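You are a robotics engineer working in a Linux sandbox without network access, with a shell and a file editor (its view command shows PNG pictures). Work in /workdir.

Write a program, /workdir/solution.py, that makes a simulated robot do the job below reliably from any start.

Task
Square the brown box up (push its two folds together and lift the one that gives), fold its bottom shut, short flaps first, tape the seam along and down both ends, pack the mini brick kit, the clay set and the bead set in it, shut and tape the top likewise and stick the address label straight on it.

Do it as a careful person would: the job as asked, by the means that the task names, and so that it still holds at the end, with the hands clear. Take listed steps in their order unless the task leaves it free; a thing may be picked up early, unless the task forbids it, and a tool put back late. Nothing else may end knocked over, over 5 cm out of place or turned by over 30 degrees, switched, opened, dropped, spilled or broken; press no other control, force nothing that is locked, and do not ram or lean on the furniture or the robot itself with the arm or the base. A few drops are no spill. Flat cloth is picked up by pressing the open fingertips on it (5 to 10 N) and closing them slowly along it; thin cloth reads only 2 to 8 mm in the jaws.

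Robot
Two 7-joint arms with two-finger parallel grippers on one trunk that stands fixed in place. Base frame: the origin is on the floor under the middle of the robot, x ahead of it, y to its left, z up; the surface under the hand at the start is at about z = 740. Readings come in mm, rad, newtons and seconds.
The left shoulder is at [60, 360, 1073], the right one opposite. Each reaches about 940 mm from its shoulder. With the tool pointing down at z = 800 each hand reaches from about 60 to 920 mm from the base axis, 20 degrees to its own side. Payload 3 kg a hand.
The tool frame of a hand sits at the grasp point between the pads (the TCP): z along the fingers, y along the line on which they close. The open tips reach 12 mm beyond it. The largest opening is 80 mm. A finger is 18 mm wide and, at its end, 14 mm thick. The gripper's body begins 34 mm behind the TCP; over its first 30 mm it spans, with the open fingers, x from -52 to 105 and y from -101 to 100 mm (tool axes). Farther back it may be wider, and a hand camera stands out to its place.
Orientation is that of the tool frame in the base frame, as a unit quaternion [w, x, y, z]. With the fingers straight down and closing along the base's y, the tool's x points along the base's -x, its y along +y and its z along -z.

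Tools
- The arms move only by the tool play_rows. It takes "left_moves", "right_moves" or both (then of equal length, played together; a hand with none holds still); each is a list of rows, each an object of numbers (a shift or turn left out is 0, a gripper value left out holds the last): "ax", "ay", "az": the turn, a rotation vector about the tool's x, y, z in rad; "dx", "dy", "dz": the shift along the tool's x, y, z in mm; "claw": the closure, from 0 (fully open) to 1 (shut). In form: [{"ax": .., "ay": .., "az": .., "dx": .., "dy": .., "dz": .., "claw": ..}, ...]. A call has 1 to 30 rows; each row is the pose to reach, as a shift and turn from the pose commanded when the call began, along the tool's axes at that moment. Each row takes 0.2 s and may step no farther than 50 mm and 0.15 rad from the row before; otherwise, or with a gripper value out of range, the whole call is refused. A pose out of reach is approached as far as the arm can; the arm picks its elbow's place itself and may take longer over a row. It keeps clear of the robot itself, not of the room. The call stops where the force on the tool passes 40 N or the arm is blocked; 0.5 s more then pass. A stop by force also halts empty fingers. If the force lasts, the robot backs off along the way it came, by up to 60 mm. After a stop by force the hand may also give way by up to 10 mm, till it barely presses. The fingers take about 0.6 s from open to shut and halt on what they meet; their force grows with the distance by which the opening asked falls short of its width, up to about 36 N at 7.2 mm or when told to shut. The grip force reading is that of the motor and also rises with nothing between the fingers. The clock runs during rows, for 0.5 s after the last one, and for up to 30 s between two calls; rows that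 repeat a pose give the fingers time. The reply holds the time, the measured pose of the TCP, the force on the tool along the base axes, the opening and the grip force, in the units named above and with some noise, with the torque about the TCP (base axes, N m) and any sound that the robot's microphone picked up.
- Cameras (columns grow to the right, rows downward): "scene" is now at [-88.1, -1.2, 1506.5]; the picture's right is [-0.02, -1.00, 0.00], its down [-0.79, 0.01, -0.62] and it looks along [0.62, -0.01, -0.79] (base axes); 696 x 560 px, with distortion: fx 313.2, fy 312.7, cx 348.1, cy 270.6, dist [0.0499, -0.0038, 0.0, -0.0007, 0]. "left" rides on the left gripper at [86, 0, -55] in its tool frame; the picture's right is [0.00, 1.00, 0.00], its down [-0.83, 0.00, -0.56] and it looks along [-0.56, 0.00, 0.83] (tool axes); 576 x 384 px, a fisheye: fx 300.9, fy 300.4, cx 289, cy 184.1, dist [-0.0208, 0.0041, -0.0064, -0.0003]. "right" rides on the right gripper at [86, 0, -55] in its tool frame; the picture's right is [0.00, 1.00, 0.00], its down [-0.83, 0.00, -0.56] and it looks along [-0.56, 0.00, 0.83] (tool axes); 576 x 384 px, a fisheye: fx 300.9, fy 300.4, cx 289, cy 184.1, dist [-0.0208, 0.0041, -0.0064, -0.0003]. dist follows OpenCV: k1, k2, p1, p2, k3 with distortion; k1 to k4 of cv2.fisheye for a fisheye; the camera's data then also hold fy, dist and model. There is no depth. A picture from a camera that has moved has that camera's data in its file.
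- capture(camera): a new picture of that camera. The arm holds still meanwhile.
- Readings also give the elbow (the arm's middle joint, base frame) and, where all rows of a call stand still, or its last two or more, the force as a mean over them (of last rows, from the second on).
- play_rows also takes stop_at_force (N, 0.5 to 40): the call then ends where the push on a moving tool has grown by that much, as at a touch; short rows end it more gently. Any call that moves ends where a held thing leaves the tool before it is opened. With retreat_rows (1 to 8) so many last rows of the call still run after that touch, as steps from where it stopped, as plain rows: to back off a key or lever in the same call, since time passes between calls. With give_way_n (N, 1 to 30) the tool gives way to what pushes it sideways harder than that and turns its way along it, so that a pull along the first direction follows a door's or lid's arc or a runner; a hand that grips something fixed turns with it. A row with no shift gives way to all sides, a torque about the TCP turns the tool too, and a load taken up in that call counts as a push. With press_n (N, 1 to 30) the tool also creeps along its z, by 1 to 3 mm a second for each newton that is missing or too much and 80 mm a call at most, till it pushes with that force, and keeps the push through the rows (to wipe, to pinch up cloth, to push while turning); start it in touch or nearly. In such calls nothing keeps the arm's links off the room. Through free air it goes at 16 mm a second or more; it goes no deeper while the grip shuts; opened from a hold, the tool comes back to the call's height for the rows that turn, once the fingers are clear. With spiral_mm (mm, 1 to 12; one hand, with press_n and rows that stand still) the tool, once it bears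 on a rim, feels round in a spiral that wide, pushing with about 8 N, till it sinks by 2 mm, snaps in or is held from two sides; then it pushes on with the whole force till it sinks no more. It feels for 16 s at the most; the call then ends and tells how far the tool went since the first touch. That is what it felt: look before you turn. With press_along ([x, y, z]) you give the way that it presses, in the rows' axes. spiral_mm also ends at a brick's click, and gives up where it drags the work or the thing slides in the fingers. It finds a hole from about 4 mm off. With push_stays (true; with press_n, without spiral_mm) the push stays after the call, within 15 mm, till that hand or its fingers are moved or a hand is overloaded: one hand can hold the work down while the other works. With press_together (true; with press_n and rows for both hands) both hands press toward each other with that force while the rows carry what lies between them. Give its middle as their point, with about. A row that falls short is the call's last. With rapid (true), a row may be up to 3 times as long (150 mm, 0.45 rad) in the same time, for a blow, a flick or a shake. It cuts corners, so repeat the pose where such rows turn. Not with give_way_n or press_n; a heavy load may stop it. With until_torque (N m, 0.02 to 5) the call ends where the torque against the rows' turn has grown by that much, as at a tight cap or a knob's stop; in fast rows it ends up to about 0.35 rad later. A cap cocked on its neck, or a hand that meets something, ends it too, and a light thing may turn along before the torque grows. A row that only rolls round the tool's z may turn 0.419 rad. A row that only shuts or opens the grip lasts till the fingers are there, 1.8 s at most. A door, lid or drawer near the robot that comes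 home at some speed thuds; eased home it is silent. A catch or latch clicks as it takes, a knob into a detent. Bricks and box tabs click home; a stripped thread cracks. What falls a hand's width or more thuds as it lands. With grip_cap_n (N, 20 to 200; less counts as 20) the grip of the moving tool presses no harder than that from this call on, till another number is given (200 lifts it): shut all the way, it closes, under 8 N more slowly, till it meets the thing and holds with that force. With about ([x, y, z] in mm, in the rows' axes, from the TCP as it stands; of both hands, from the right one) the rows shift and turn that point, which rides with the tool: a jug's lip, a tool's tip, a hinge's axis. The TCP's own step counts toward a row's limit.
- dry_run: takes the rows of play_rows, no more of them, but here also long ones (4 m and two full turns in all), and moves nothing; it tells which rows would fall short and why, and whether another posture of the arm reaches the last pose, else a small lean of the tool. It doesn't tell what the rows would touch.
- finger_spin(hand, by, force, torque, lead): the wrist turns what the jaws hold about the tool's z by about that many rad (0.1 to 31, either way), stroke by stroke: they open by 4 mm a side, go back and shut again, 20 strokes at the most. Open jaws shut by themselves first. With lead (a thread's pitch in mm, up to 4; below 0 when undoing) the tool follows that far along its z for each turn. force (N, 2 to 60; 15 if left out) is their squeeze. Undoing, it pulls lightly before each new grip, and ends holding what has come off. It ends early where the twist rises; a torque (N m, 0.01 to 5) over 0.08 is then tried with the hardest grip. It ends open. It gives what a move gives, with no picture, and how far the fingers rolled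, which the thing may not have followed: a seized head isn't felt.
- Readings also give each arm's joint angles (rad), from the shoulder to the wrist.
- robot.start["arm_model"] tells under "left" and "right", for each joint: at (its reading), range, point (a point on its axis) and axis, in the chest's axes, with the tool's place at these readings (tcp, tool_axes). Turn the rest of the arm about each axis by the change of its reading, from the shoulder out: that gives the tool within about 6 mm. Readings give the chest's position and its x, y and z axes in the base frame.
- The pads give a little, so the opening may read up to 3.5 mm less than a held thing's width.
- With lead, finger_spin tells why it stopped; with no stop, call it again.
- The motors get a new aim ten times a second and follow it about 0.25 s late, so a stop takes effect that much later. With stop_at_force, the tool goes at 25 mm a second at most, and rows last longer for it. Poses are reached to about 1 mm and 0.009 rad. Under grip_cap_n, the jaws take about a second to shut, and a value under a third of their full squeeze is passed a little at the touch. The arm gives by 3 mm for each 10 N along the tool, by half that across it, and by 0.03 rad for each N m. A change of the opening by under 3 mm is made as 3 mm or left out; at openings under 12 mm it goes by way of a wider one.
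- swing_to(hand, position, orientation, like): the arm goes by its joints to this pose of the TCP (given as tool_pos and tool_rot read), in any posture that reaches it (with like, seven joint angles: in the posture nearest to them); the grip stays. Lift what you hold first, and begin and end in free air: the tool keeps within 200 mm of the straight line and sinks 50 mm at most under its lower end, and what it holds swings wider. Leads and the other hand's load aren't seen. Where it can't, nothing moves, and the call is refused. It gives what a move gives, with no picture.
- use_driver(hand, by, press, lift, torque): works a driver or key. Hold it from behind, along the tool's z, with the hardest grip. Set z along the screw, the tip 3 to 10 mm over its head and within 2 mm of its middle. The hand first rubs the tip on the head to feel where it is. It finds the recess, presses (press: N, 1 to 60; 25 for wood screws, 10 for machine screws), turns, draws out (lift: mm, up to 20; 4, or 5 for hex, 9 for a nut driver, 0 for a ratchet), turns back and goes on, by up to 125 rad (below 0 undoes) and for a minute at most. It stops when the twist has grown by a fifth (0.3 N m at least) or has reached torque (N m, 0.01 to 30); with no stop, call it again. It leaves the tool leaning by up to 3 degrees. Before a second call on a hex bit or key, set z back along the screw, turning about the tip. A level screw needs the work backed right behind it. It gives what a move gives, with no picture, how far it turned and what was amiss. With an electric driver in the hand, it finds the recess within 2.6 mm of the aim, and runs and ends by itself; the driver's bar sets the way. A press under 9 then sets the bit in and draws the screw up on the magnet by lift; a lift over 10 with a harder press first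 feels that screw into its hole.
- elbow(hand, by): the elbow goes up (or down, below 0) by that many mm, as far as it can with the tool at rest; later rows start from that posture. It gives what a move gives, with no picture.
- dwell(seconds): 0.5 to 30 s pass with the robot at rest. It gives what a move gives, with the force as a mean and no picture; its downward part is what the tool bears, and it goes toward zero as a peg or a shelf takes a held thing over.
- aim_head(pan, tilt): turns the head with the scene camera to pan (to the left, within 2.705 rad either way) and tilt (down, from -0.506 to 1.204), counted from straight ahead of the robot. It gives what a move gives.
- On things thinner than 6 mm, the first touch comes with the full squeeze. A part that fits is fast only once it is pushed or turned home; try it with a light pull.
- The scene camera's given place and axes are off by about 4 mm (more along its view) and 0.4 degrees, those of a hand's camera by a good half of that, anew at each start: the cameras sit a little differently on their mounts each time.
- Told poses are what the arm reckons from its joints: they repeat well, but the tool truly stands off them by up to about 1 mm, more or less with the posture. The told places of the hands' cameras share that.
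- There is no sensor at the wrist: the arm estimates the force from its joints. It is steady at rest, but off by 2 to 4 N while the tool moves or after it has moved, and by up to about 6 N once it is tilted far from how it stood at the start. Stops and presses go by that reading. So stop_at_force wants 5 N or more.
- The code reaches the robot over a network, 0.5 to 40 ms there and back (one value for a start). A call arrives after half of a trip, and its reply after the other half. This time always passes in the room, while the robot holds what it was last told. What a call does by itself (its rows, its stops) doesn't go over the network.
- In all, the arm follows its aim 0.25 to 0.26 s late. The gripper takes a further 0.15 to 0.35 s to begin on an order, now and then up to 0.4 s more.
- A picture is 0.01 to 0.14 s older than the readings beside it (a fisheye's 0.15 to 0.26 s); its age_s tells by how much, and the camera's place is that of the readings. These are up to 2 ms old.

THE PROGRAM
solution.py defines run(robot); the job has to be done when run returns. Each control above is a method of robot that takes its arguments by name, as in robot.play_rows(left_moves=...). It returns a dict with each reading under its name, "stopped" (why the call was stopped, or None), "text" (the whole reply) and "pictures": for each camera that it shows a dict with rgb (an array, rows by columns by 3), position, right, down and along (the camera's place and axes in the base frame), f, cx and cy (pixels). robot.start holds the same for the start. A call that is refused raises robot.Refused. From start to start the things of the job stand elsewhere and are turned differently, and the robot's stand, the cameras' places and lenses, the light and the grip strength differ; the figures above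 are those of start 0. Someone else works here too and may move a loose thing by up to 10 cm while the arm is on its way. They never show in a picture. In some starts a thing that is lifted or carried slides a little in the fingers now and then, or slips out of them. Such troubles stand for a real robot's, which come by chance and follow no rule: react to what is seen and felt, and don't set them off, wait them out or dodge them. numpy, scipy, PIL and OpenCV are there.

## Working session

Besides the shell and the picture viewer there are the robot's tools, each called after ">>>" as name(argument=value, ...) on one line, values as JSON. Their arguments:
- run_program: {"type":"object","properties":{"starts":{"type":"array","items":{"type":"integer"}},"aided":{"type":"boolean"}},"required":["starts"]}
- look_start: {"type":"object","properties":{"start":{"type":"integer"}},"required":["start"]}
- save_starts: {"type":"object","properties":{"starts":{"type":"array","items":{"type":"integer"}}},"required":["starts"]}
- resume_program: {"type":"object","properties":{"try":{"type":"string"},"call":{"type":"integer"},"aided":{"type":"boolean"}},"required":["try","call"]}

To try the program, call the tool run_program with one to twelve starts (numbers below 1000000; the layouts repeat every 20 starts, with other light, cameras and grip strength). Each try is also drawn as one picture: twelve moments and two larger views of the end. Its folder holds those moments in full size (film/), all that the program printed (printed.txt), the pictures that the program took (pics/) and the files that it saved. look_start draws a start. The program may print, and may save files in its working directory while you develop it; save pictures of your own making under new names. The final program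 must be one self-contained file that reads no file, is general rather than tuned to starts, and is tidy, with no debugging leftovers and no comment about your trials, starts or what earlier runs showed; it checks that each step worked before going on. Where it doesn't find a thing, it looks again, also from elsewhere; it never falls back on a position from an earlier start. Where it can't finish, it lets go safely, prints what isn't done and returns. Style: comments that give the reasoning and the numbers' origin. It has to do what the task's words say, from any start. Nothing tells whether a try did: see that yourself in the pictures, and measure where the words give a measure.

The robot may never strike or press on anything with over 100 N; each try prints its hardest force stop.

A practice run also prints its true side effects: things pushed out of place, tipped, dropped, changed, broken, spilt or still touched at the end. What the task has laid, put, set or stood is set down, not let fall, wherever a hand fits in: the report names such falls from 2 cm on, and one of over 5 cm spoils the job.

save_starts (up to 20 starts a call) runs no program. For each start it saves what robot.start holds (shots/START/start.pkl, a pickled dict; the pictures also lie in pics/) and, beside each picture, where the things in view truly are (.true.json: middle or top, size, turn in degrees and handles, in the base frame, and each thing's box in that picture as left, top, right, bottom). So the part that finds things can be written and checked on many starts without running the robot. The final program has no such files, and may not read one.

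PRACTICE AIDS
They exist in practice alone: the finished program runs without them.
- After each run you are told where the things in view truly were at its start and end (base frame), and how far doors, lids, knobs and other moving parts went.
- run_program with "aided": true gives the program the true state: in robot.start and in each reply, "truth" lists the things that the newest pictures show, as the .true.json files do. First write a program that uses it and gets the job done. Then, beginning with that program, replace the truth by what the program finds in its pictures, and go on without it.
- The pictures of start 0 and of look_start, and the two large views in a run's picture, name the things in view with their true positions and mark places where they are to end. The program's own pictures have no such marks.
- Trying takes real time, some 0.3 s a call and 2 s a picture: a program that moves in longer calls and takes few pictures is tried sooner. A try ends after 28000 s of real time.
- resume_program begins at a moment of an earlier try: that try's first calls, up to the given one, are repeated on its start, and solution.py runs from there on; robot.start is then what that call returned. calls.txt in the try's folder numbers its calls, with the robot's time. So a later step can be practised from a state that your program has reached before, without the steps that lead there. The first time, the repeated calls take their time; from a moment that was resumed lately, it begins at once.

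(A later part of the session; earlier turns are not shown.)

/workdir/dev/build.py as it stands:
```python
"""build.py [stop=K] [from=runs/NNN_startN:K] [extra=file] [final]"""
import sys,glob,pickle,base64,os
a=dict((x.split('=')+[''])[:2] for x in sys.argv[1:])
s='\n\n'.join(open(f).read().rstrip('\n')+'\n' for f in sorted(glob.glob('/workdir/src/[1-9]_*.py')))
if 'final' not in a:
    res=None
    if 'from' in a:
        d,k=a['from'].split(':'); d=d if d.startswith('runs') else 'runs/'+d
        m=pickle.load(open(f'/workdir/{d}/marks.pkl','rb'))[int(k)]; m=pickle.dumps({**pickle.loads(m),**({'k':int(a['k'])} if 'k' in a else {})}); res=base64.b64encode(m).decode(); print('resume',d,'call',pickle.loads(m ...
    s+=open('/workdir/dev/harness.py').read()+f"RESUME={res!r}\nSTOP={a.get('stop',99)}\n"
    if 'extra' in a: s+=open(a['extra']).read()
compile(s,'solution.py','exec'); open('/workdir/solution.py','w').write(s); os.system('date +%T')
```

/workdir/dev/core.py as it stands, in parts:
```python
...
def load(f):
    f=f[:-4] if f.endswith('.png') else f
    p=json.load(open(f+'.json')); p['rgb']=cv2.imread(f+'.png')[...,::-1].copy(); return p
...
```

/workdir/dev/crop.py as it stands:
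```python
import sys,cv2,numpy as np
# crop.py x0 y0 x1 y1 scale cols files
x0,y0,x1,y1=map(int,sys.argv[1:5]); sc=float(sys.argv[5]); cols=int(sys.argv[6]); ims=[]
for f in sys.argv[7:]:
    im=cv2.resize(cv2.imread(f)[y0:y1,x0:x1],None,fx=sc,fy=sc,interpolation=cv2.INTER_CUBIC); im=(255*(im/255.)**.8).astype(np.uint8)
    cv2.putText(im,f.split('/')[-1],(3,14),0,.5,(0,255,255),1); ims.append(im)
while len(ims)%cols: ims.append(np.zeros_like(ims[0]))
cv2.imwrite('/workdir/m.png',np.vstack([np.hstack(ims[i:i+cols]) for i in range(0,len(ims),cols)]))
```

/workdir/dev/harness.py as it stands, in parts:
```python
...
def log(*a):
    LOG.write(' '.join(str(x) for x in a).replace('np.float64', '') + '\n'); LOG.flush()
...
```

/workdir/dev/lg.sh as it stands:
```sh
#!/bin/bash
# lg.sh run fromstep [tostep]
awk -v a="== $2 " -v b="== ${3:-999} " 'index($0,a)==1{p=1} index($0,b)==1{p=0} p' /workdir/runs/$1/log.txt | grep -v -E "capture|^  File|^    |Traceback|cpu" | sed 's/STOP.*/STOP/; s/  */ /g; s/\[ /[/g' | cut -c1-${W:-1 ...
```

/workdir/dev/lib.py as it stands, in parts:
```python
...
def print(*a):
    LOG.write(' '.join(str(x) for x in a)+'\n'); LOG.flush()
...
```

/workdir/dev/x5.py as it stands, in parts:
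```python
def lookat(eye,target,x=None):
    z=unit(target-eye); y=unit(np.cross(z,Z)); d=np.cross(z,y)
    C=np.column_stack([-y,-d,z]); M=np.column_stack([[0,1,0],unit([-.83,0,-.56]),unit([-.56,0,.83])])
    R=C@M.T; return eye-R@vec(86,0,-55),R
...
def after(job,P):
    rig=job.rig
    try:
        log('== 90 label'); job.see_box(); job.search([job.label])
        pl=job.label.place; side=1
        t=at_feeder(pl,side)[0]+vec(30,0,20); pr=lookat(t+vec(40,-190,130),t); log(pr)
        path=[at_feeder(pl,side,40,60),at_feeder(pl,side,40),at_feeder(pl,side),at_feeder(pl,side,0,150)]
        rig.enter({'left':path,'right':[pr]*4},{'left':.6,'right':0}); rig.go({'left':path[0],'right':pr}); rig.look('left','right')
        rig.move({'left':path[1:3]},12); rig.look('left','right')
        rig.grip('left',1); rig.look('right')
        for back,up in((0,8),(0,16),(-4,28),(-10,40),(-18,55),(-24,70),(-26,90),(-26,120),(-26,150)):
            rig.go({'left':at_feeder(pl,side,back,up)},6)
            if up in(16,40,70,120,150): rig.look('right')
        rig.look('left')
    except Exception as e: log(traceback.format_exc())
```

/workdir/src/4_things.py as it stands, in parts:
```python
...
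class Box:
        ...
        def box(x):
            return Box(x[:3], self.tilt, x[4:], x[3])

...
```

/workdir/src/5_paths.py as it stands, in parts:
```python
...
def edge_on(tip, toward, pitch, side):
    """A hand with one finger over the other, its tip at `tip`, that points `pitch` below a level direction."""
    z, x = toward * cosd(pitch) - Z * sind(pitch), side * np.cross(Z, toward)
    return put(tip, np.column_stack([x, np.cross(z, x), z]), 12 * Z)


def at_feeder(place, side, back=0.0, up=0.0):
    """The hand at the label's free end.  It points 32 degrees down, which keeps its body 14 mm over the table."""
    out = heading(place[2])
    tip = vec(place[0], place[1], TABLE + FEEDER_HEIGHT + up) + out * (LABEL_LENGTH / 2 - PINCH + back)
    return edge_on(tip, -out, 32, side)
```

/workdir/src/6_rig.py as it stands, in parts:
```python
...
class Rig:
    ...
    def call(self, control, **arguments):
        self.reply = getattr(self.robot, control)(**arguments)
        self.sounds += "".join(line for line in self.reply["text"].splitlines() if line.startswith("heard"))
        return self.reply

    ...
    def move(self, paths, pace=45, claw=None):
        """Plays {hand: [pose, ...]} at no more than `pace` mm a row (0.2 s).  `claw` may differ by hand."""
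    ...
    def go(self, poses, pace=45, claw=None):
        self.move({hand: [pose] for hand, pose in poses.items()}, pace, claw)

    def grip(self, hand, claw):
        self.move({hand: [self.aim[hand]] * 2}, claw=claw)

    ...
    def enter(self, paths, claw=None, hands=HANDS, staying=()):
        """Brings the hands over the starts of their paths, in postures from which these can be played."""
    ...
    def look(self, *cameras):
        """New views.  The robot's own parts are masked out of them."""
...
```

View /workdir/m.png

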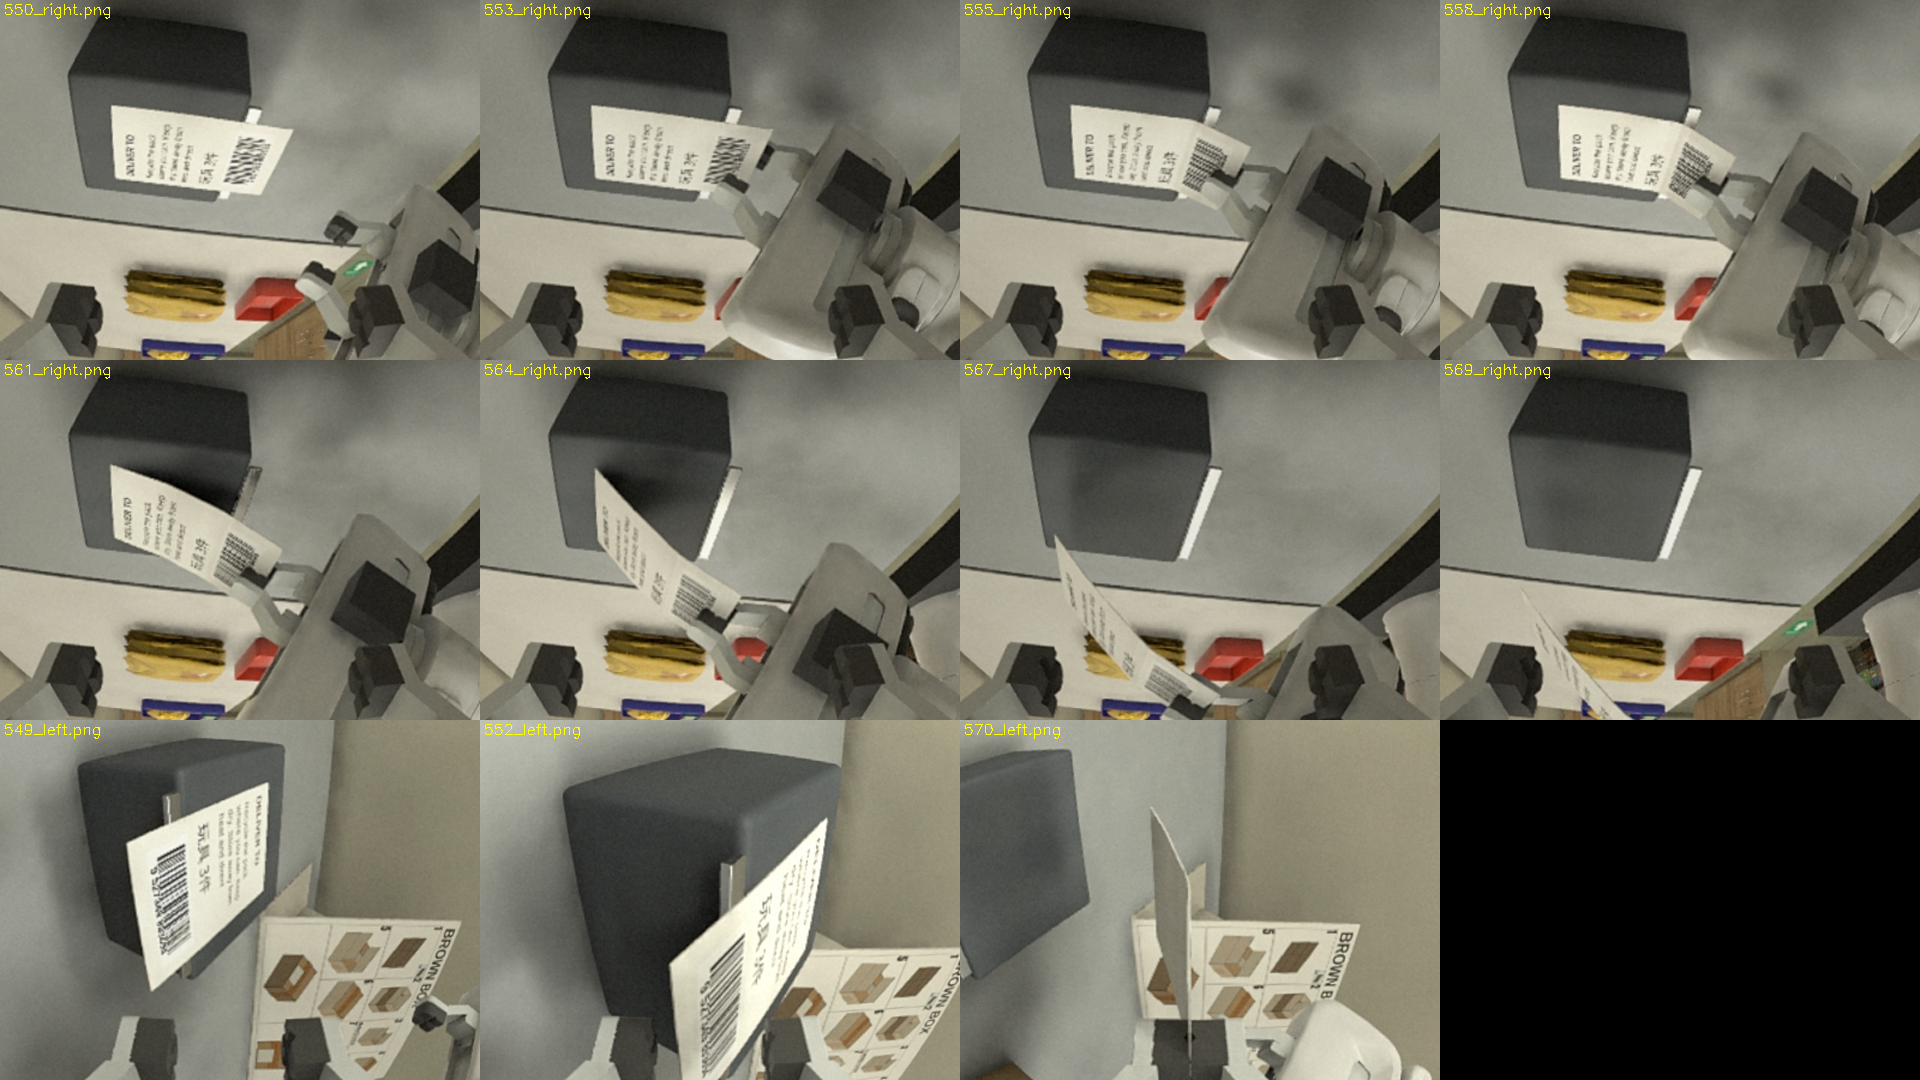

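```bash
cd /workdir; cat >> src/5_paths.py <<'E'


# (back, up) of the fingertips: in from behind, up as the label's end tips into the pads' plane, then peeling it off.
REACH_TRACK = [(40, 60), (40, 0), (0, 0), (-3, 11)]
PEEL_TRACK = [(-7, 27), (-14, 45), (-22, 70), (-26, 120), (-26, 215)]


def label_middle(box):
    """The leaflet shows the label along the seam, in the middle of one flap."""
    return box.top - box.v * 43


def over_label(box, side, along, up):
    """The hand that holds the label, its fingertips `along` the seam from the label's middle and `up` from the box.

    At 55 degrees the gripper's body just passes the box's end.
    """
    return edge_on(label_middle(box) + box.u * along + Z * up, -box.u, 55, side)


# The label hangs from the fingers till its far end touches, and is then laid back from there.
LAY_TRACK = [(-20, 140), (-20, 100), (-18, 90), (-6, 82), (6, 70), (16, 56), (24, 42), (29, 29), (31.5, 19)]
E
python - <<'E'
s=open('/workdir/dev/x5.py').read()
a=s.index("        t=at_feeder(pl,side)")
s=s[:a]+'''        box=job.box; t=label_middle(box)+Z*20; pr=lookat(t-box.u*130+box.v*130+Z*130,t); log(pr)
        path=[at_feeder(pl,side,*s) for s in REACH_TRACK+PEEL_TRACK]; lay=[over_label(box,side,*s) for s in LAY_TRACK]
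        rig.enter({'left':path+lay,'right':[pr]*len(path+lay)},{'left':.6,'right':0}); rig.go({'left':path[0],'right':pr})
        rig.move({'left':path[1:4]},12)
        rig.grip('left',1)
        for p in path[4:]: rig.go({'left':p},8 if p[0][2]<900 else 25)
        rig.go({'left':lay[0]},25); rig.look('right','left')
        for k,p in enumerate(lay[1:]):
            rig.go({'left':p},6); log(P.T['address label'])
            if k in(1,3,5,7): rig.look('right')
        rig.call('dwell',seconds=1)
        rig.grip('left',.9); rig.look('right')
        for k,s in enumerate(((38,20),(48,21),(65,24),(75,60))):
            rig.go({'left':over_label(box,side,*s)},5); rig.look('right'); log(P.T['address label'])
    except Exception as e: log(traceback.format_exc())
'''
open('/workdir/dev/x5.py','w').write(s)
E
python - <<'E'
import pickle
m=pickle.load(open('/workdir/runs/037_start7/marks.pkl','rb')); print({k:pickle.loads(v)['n'] for k,v in m.items()})
E
python dev/build.py from=037_start7:28 extra=dev/x5.py
```

```text
{25: 441, 26: 464, 27: 471, 28: 480}
22:45:48
resume runs/037_start7 call 480
```

>>> resume_program(try="runs/037_start7", call=480, aided=true)

```text
start 7: the program ran to its end; ended at 639 s after 13 calls; force stops 0; side effects: none; picture: runs/038_start7/film.png
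truly, at the start (base frame, mm): brown box middle [470.0, -155.0, 742.0], turned -90.0 degrees; mini brick kit middle [314.0, 197.0, 760.0], turned 87.0 degrees; brown box inside top [425.0, -155.0, 828.0], turned -90.0 degrees; clay set middle [426.0, 196.0, 760.0], turned -67.0 degrees; bead set middle [692.0, -53.0, 757.0], turned 8.0 degrees; address label middle [570.0, 120.0, 815.0], turned -90.0 degrees; label feeder middle [596.0, 120.0, 777.0], turned -90.0 degrees; brown box back top flap middle [564.0, -325.0, 752.0], turned to 0.0 degrees (shut 90.0, open 0.0); brown box front top flap middle [564.0, -155.0, 742.0], turned to 0.0 degrees (shut 90.0, open 0.0); brown box left top flap middle [560.0, -120.0, 749.0], turned to 0.0 degrees (shut 90.0, open 0.0); brown box back wall middle [470.0, -325.0, 752.0], turned to 178.0 degrees (shut 90.0, open 0.0); brown box left wall middle [470.0, -120.0, 749.0], turned to 2.0 degrees (shut 90.0, open 0.0); brown box back bottom flap middle [376.0, -325.0, 752.0], turned to 0.0 degrees (shut 90.0, open 0.0); brown box front bottom flap middle [376.0, -155.0, 742.0], turned to 0.0 degrees (shut 90.0, open 0.0); brown box left bottom flap middle [380.0, -120.0, 749.0], turned to 0.0 degrees (shut 90.0, open 0.0); box leaflet middle [869.0, -260.0, 873.0], turned -90.0 degrees
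truly, at the end (base frame, mm): brown box middle [509.0, -221.0, 792.0], turned -112.0 degrees; address label middle [570.0, 120.0, 815.0], turned -90.0 degrees; brown box right top flap middle [399.0, -262.0, 839.0], turned to 90.0 degrees (shut 90.0, open 0.0); brown box front top flap middle [469.0, -204.0, 843.0], turned to 90.2 degrees (shut 90.0, open 0.0); brown box right wall middle [383.0, -302.0, 792.0], turned to 89.6 degrees (shut 90.0, open 0.0); label feeder middle [596.0, 120.0, 777.0], turned -90.0 degrees; brown box back top flap middle [388.0, -173.0, 843.0], turned to 90.3 degrees (shut 90.0, open 0.0); red tape gun middle [482.0, -593.0, 769.0], turned 10.0 degrees; brown box left top flap middle [458.0, -116.0, 839.0], turned to 90.0 degrees (shut 90.0, open 0.0)
truly, parts that move: brown box back top flap turns from 90 (shut) to 0 (open) degrees: 0 at the start, 0 to 90.3 on the way, 90.3 at the end; brown box front top flap turns from 90 (shut) to 0 (open) degrees: 0 at the start, 0 to 90.3 on the way, 90.2 at the end; brown box left top flap turns from 90 (shut) to 0 (open) degrees: 0 at the start, 0 to 90 on the way, 90 at the end; brown box back wall turns from 90 (shut) to 0 (open) degrees: 178 at the start, 90.3 to 178 on the way, 90.4 at the end; brown box left wall turns from 90 (shut) to 0 (open) degrees: 2 at the start, 2 to 89.6 on the way, 89.6 at the end; brown box back bottom flap turns from 90 (shut) to 0 (open) degrees: 0 at the start, 0 to 90 on the way, 90 at the end; brown box front bottom flap turns from 90 (shut) to 0 (open) degrees: 0 at the start, 0 to 0 on the way, 0 at the end; brown box left bottom flap turns from 90 (shut) to 0 (open) degrees: 0 at the start, 0 to 0 on the way, 0 at the end
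reached 28 at 623s
```

```bash
cd /workdir; W=200 dev/lg.sh 038_start7 90 | sed "s/'name.*'centre'//; s/'box'.*//"; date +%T; cd runs/038_start7/pics; python /workdir/dev/crop.py 100 20 500 320 1.2 4 $(ls *right.png | tail -n +3)
```

```text
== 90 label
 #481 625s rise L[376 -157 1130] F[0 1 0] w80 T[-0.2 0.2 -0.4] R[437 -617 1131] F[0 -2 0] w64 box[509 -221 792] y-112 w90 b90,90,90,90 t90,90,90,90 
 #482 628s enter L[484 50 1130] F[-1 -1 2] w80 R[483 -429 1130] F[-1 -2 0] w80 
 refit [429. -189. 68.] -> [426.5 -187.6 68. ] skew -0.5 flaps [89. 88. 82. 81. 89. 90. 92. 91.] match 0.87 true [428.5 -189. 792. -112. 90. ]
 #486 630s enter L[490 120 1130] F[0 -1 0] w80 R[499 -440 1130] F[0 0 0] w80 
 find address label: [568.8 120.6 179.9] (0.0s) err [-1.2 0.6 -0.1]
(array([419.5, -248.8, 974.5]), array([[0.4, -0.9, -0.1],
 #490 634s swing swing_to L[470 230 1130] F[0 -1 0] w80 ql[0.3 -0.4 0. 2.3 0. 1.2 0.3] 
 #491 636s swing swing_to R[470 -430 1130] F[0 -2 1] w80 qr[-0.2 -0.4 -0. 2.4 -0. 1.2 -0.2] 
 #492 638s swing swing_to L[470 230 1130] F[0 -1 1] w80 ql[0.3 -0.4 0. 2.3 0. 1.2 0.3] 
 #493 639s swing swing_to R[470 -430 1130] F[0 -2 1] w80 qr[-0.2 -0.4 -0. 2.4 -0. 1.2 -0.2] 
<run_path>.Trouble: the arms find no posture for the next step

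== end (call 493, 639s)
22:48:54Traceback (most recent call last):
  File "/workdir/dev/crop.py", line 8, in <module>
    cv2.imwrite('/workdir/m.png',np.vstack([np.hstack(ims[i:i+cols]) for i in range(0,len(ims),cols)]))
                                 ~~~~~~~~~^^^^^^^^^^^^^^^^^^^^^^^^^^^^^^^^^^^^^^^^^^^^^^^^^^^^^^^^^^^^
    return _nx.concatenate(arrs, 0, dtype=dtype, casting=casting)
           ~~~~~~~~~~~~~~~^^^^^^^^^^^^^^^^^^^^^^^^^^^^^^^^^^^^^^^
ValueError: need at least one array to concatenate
```

View /workdir/m.png

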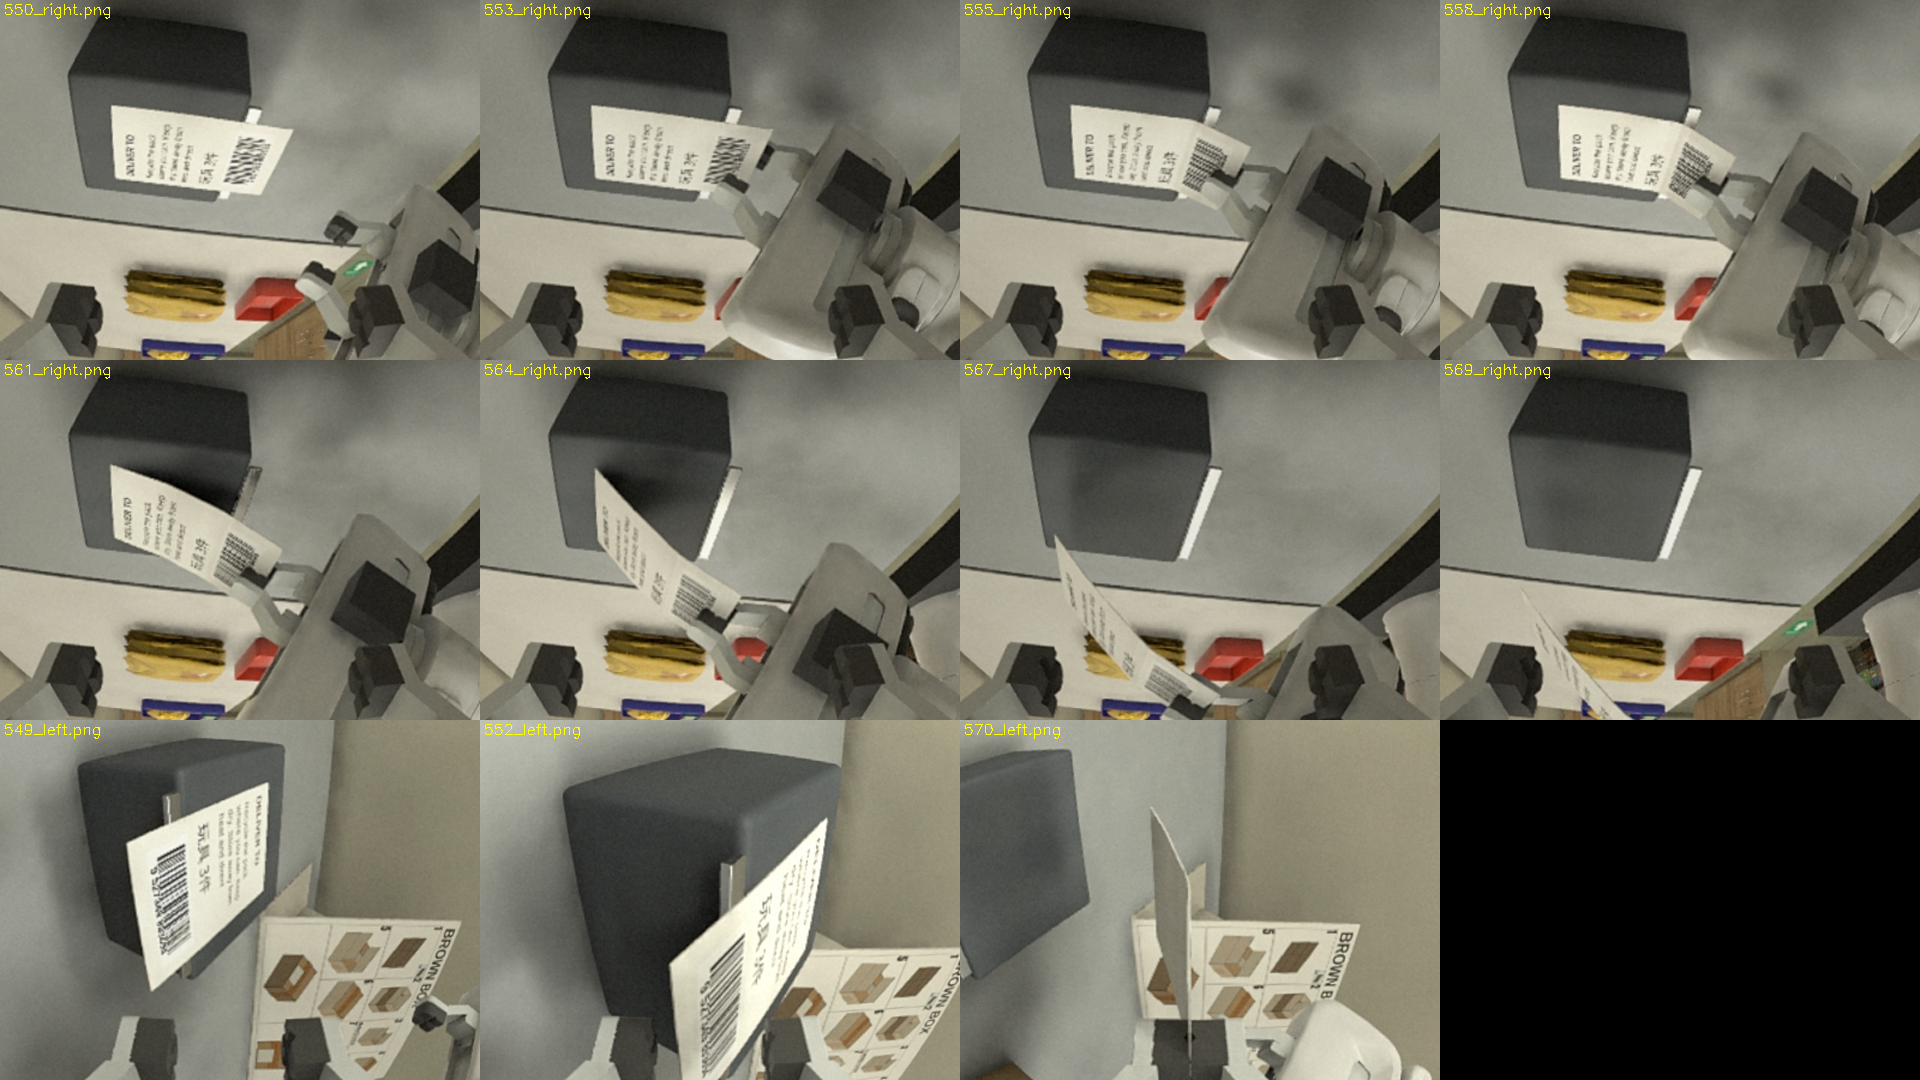

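```bash
cd /workdir; ls; ls dev src runs | head -120; cat src/1_geometry* src/2_arms*
```

```text
dev
log.txt
m.png
m2.png
pics
runs
shots
solution.py
src
start0
dev:
base0.py
build.py
cal.py
col.py
core.py
crop.py
dbg.py
e1.py
e10.py
e11.py
e2.py
e3.py
e4.py
e5.py
e6.py
e7.py
e8.py
e9.py
harness.py
kin.py
kin2.py
lay.py
layouts.pkl
lg.sh
lib.py
log.txt
maps.py
mk.sh
mock.py
mont.py
ortho.py
rec.py
replay.py
show.sh
study.py
study2.py
study3.py
survey.py
t1.py
t2.py
t3.py
t4.py
t5.py
t6.py
t7.py
t8.py
tools.py
v1.py
v2.py
x1.py
x2.py
x3.py
x4.py
x5.py

runs:
002_start1
003_start7
004_start7
005_start7
006_start7
007_start7
008_start7
009_start7
010_start7
011_start7
012_start7
013_start7
014_start7
015_start7
016_start7
017_start7
018_start7
019_start7
020_start14
020_start15
020_start3
020_start4
020_start6
021_start0
021_start2
021_start7
022_start7
023_start7
024_start0
024_start7
025_start7
026_start7
027_start7
028_start7
029_start7
030_start7
031_start7
032_start7
033_start7
034_start7
035_start7
036_start7
037_start7
038_start7

src:
1_geometry.py
2_arms.py
3_vision.py
4_things.py
5_paths.py
6_rig.py
7_plan.py
8_job.py
"""Square, close, tape, pack and label a cardboard box with two arms.

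Lengths are mm, angles degrees (joints rad), forces N, all in the base frame.  A pose is a pair
(position, rotation matrix).  A place is (x, y, yaw) on the table.
"""
import contextlib
import itertools
import math

import cv2
import numpy as np
from scipy.spatial.distance import cdist
from scipy.spatial.transform import Rotation

X, Y, Z = np.eye(3)
HANDS = ("left", "right")
TABLE = 740.0


class Trouble(Exception):
    """A step did not work and cannot be mended."""


# ---------------------------------------------------------------------------------- geometry
def vec(*parts):
    return np.array(parts, float)


def norm(v):
    return float(np.linalg.norm(v))


def unit(v):
    return np.asarray(v, float) / norm(v)


def cosd(angle):
    return math.cos(math.radians(angle))


def sind(angle):
    return math.sin(math.radians(angle))


def wrap(angle, period=360):
    return (angle + period / 2) % period - period / 2


def heading(yaw):
    return vec(cosd(yaw), sind(yaw), 0)


def yaw_of(v):
    return math.degrees(math.atan2(v[1], v[0]))


def turn(axis, angle):
    return Rotation.from_rotvec(unit(axis) * math.radians(angle)).as_matrix()


def rotvec(R):
    return Rotation.from_matrix(R).as_rotvec()


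def lean(toward, angle=0.0):
    """Fingers down, tipped by `angle` toward a level direction; the camera is on the other side."""
    z = toward * sind(angle) - Z * cosd(angle)
    x = -toward * cosd(angle) - Z * sind(angle)
    return np.column_stack([x, np.cross(z, x), z])


def put(point, R, spot):
    """The pose with orientation R in which `spot` (tool axes) is at `point`."""
    return point - R @ spot, R


def blend(a, b, share):
    return (a[0] + (b[0] - a[0]) * share,
            a[1] @ Rotation.from_rotvec(rotvec(a[1].T @ b[1]) * share).as_matrix())


def subdivide(paths, shift, swing):
    """Cuts the hands' paths into the same number of steps of at most `shift` mm and `swing` rad."""
    out = {hand: [path[0]] for hand, path in paths.items()}
    for ends in zip(*(zip(path, path[1:]) for path in paths.values())):
        n = max(1, math.ceil(max(max(norm(b[0] - a[0]) / shift, norm(rotvec(a[1].T @ b[1])) / swing)
                                 for a, b in ends) - 1e-6))
        for hand, (a, b) in zip(paths, ends):
            out[hand] += [blend(a, b, (k + 1) / n) for k in range(n)]
    return out


def raised(pose, height):
    return vec(pose[0][0], pose[0][1], max(pose[0][2], height)), pose[1]


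def shifted(pose, shift):
    return pose[0] + shift, pose[1]


def brick(xs, ys, zs):
    """The corners of an axis-parallel block."""
    return np.array(list(itertools.product(xs, ys, zs)), float)


def drum(x, y, radius, zs):
    """Corners that stand for an upright cylinder."""
    return np.array([(x + radius * cosd(a), y + radius * sind(a), z)
                     for a in range(0, 360, 15) for z in zs])


def placed(parts, place):
    """Parts given about a point on the table, moved to `place`."""
    R = turn(Z, place[2])
    return [part @ R.T + (place[0], place[1], TABLE) for part in parts]


# ---------------------------------------------------------------------------------- the arms
# Balls (x, y, z, radius; tool axes) that wrap the gripper's body, camera and wrist.
HAND_BALLS = np.array([(0, 70, -70, 38), (0, -70, -70, 38), (0, 0, -70, 46), (90, 0, -65, 22),
                       (0, 0, -125, 55), (0, 0, -175, 58), (0, 0, -235, 55)], float)


class Arm:
    """One arm's kinematics, for many postures at once.

    The robot follows rows with the least joint motion, so where a path takes the joints depends on
    the posture it starts from.  Playing the path here first shows which postures stay off the limits.
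    """

    def __init__(self, start, hand):
        model = start["arm_model"][hand]
        chest, origin = np.array(start["chest axes"]).T, np.array(start["chest position"])
        self.zero = np.array(model["at"])
        self.low, self.high = np.array(model["range"]).T
        self.points = np.array(model["point"]) @ chest.T + origin
        self.axes = np.array([unit(a) for a in model["axis"]]) @ chest.T
        self.tcp = chest @ model["tcp"] + origin
        self.tool = Rotation.from_matrix(chest @ np.array(model["tool_axes"]).T).as_matrix()
        self.cross = np.array([np.cross(np.eye(3), a) for a in self.axes])

    def forward(self, q):
        """TCP, tool axes, joint points and joint axes of the postures q."""
        angle = (q - self.zero)[..., None, None]
        turns = np.eye(3) + np.sin(angle) * self.cross + (1 - np.cos(angle)) * (self.cross @ self.cross)
        R = turns[:, 0]
        points, axes = [np.broadcast_to(self.points[0], (len(q), 3))], [R @ self.axes[0]]
        for j in range(1, 7):
            points.append(points[-1] + R @ (self.points[j] - self.points[j - 1]))
            axes.append(R @ self.axes[j])
            R = R @ turns[:, j]
        tcp = points[-1] + R @ (self.tcp - self.points[6])
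        return tcp, R @ self.tool, np.stack(points, 1), np.stack(axes, 1)

    def approach(self, q, pose, damping=1e-4):
        """One least-motion step toward a pose; also the miss (m or rad) before that step."""
        tcp, R, points, axes = self.forward(q)
        miss = np.c_[(pose[0] - tcp) / 1000, rotvec(pose[1] @ R.transpose(0, 2, 1))]
        jacobian_t = np.concatenate([np.cross(axes, tcp[:, None] - points) / 1000, axes], 2)
        gram = jacobian_t.transpose(0, 2, 1) @ jacobian_t + damping * np.eye(6)
        step = (jacobian_t @ np.linalg.solve(gram, miss[..., None]))[..., 0]
        step *= np.minimum(1, 0.5 / (np.abs(step).max(1, keepdims=True) + 1e-9))
        return np.clip(q + step, self.low, self.high), np.abs(miss).max(1)

    def postures(self, pose, tries=90):
        """A spread of the postures that reach a pose."""
        q = self.low + (self.high - self.low) * np.random.default_rng(0).uniform(0.1, 0.9, (tries, 7))
        for k in range(28):
            q, miss = self.approach(q, pose, 1e-2 if k < 18 else 1e-5)
        return q[miss < 1e-3]

    def follow(self, q, poses):
        """Plays a path of short steps from the postures q.  Gives each one's ease and its postures along the way.

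        Ease is the least distance (rad) to a joint limit; it is cut where joints race (near a
        singularity), where the elbow hangs low over the table and where the path is not reached.
        """
        ease, trail = np.full(len(q), 0.5), []
        for pose in poses:
            before = q
            for _ in range(2):
                q, miss = self.approach(q, pose)
            room = np.minimum(q - self.low, self.high - q)
            room[:, 3] = np.minimum(room[:, 3], q[:, 3] - 0.4)  # the arm is straight at 0.47
            ease = np.minimum.reduce([ease, room.min(1), 0.75 - 1.5 * np.abs(q - before).max(1),
                                      1 - 50 * miss, (self.forward(q)[2][:, 3, 2] - 1000) / 200])
            trail.append(q)
        return ease, np.array(trail)

    def balls(self, q):
        """Centres (one row of them for each posture) and radii of balls that wrap the arm."""
        tcp, R, points, axes = self.forward(q)
        shoulder, elbow, wrist = points[:, 1], points[:, 3], points[:, 5]
        back = axes[:, 4] * np.sign(((elbow - wrist) * axes[:, 4]).sum(1, keepdims=True))
        links = [shoulder - Z * 110, shoulder - Z * 220, wrist + back * 300, wrist + back * 210]
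        links += [shoulder + (points[:, 2] - shoulder) * share for share in (0.35, 0.7)]
        for side in (1, -1):  # the joints' housings stand out along their axes
            links += [shoulder + side * 60 * axes[:, 1], elbow + side * 58 * axes[:, 3],
                      wrist + side * 35 * axes[:, 5], wrist + back * 105 + side * 35 * axes[:, 5]]
        hand = tcp[:, None] + np.einsum("nij,kj->nki", R, HAND_BALLS[:, :3])
        return np.concatenate([np.stack(links, 1), hand], 1), np.r_[[63] * len(links), HAND_BALLS[:, 3]]


def gaps(left, right):
    """The least distance between the arms for each pair of postures; centres are by (step, posture, ball)."""
    least = np.inf
    for a, b in zip(left[0], right[0]):
        spans = cdist(a.reshape(-1, 3), b.reshape(-1, 3)).reshape(*a.shape[:2], *b.shape[:2])
        least = np.minimum(least, (spans - left[1][:, None, None] - right[1]).min((1, 3)))
    return least


def hand_points(opening):
    """Points (tool axes) that cover the fingers, the gripper's body, its camera and the wrist."""
    inner = opening / 2
    ring = np.array([(cosd(a), sind(a), 0) for a in range(0, 360, 30)])
    return np.vstack([
        brick((-9, 9), (-inner - 14, -inner, inner, inner + 14), (12, -5)),
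        brick((-10, 10), (-inner - 25, inner + 25), (-25,)),
        brick((-25, 25), np.linspace(-101, 101, 7), (-37, -70, -105)),
        brick((-52,), (-16, 16), (-45, -85)),
        brick((50, 75, 105), (-12, 12), (-50, -80)),
        ring * 70 - Z * 130, ring * 62 - Z * 200, ring * 62 - Z * 270])
```

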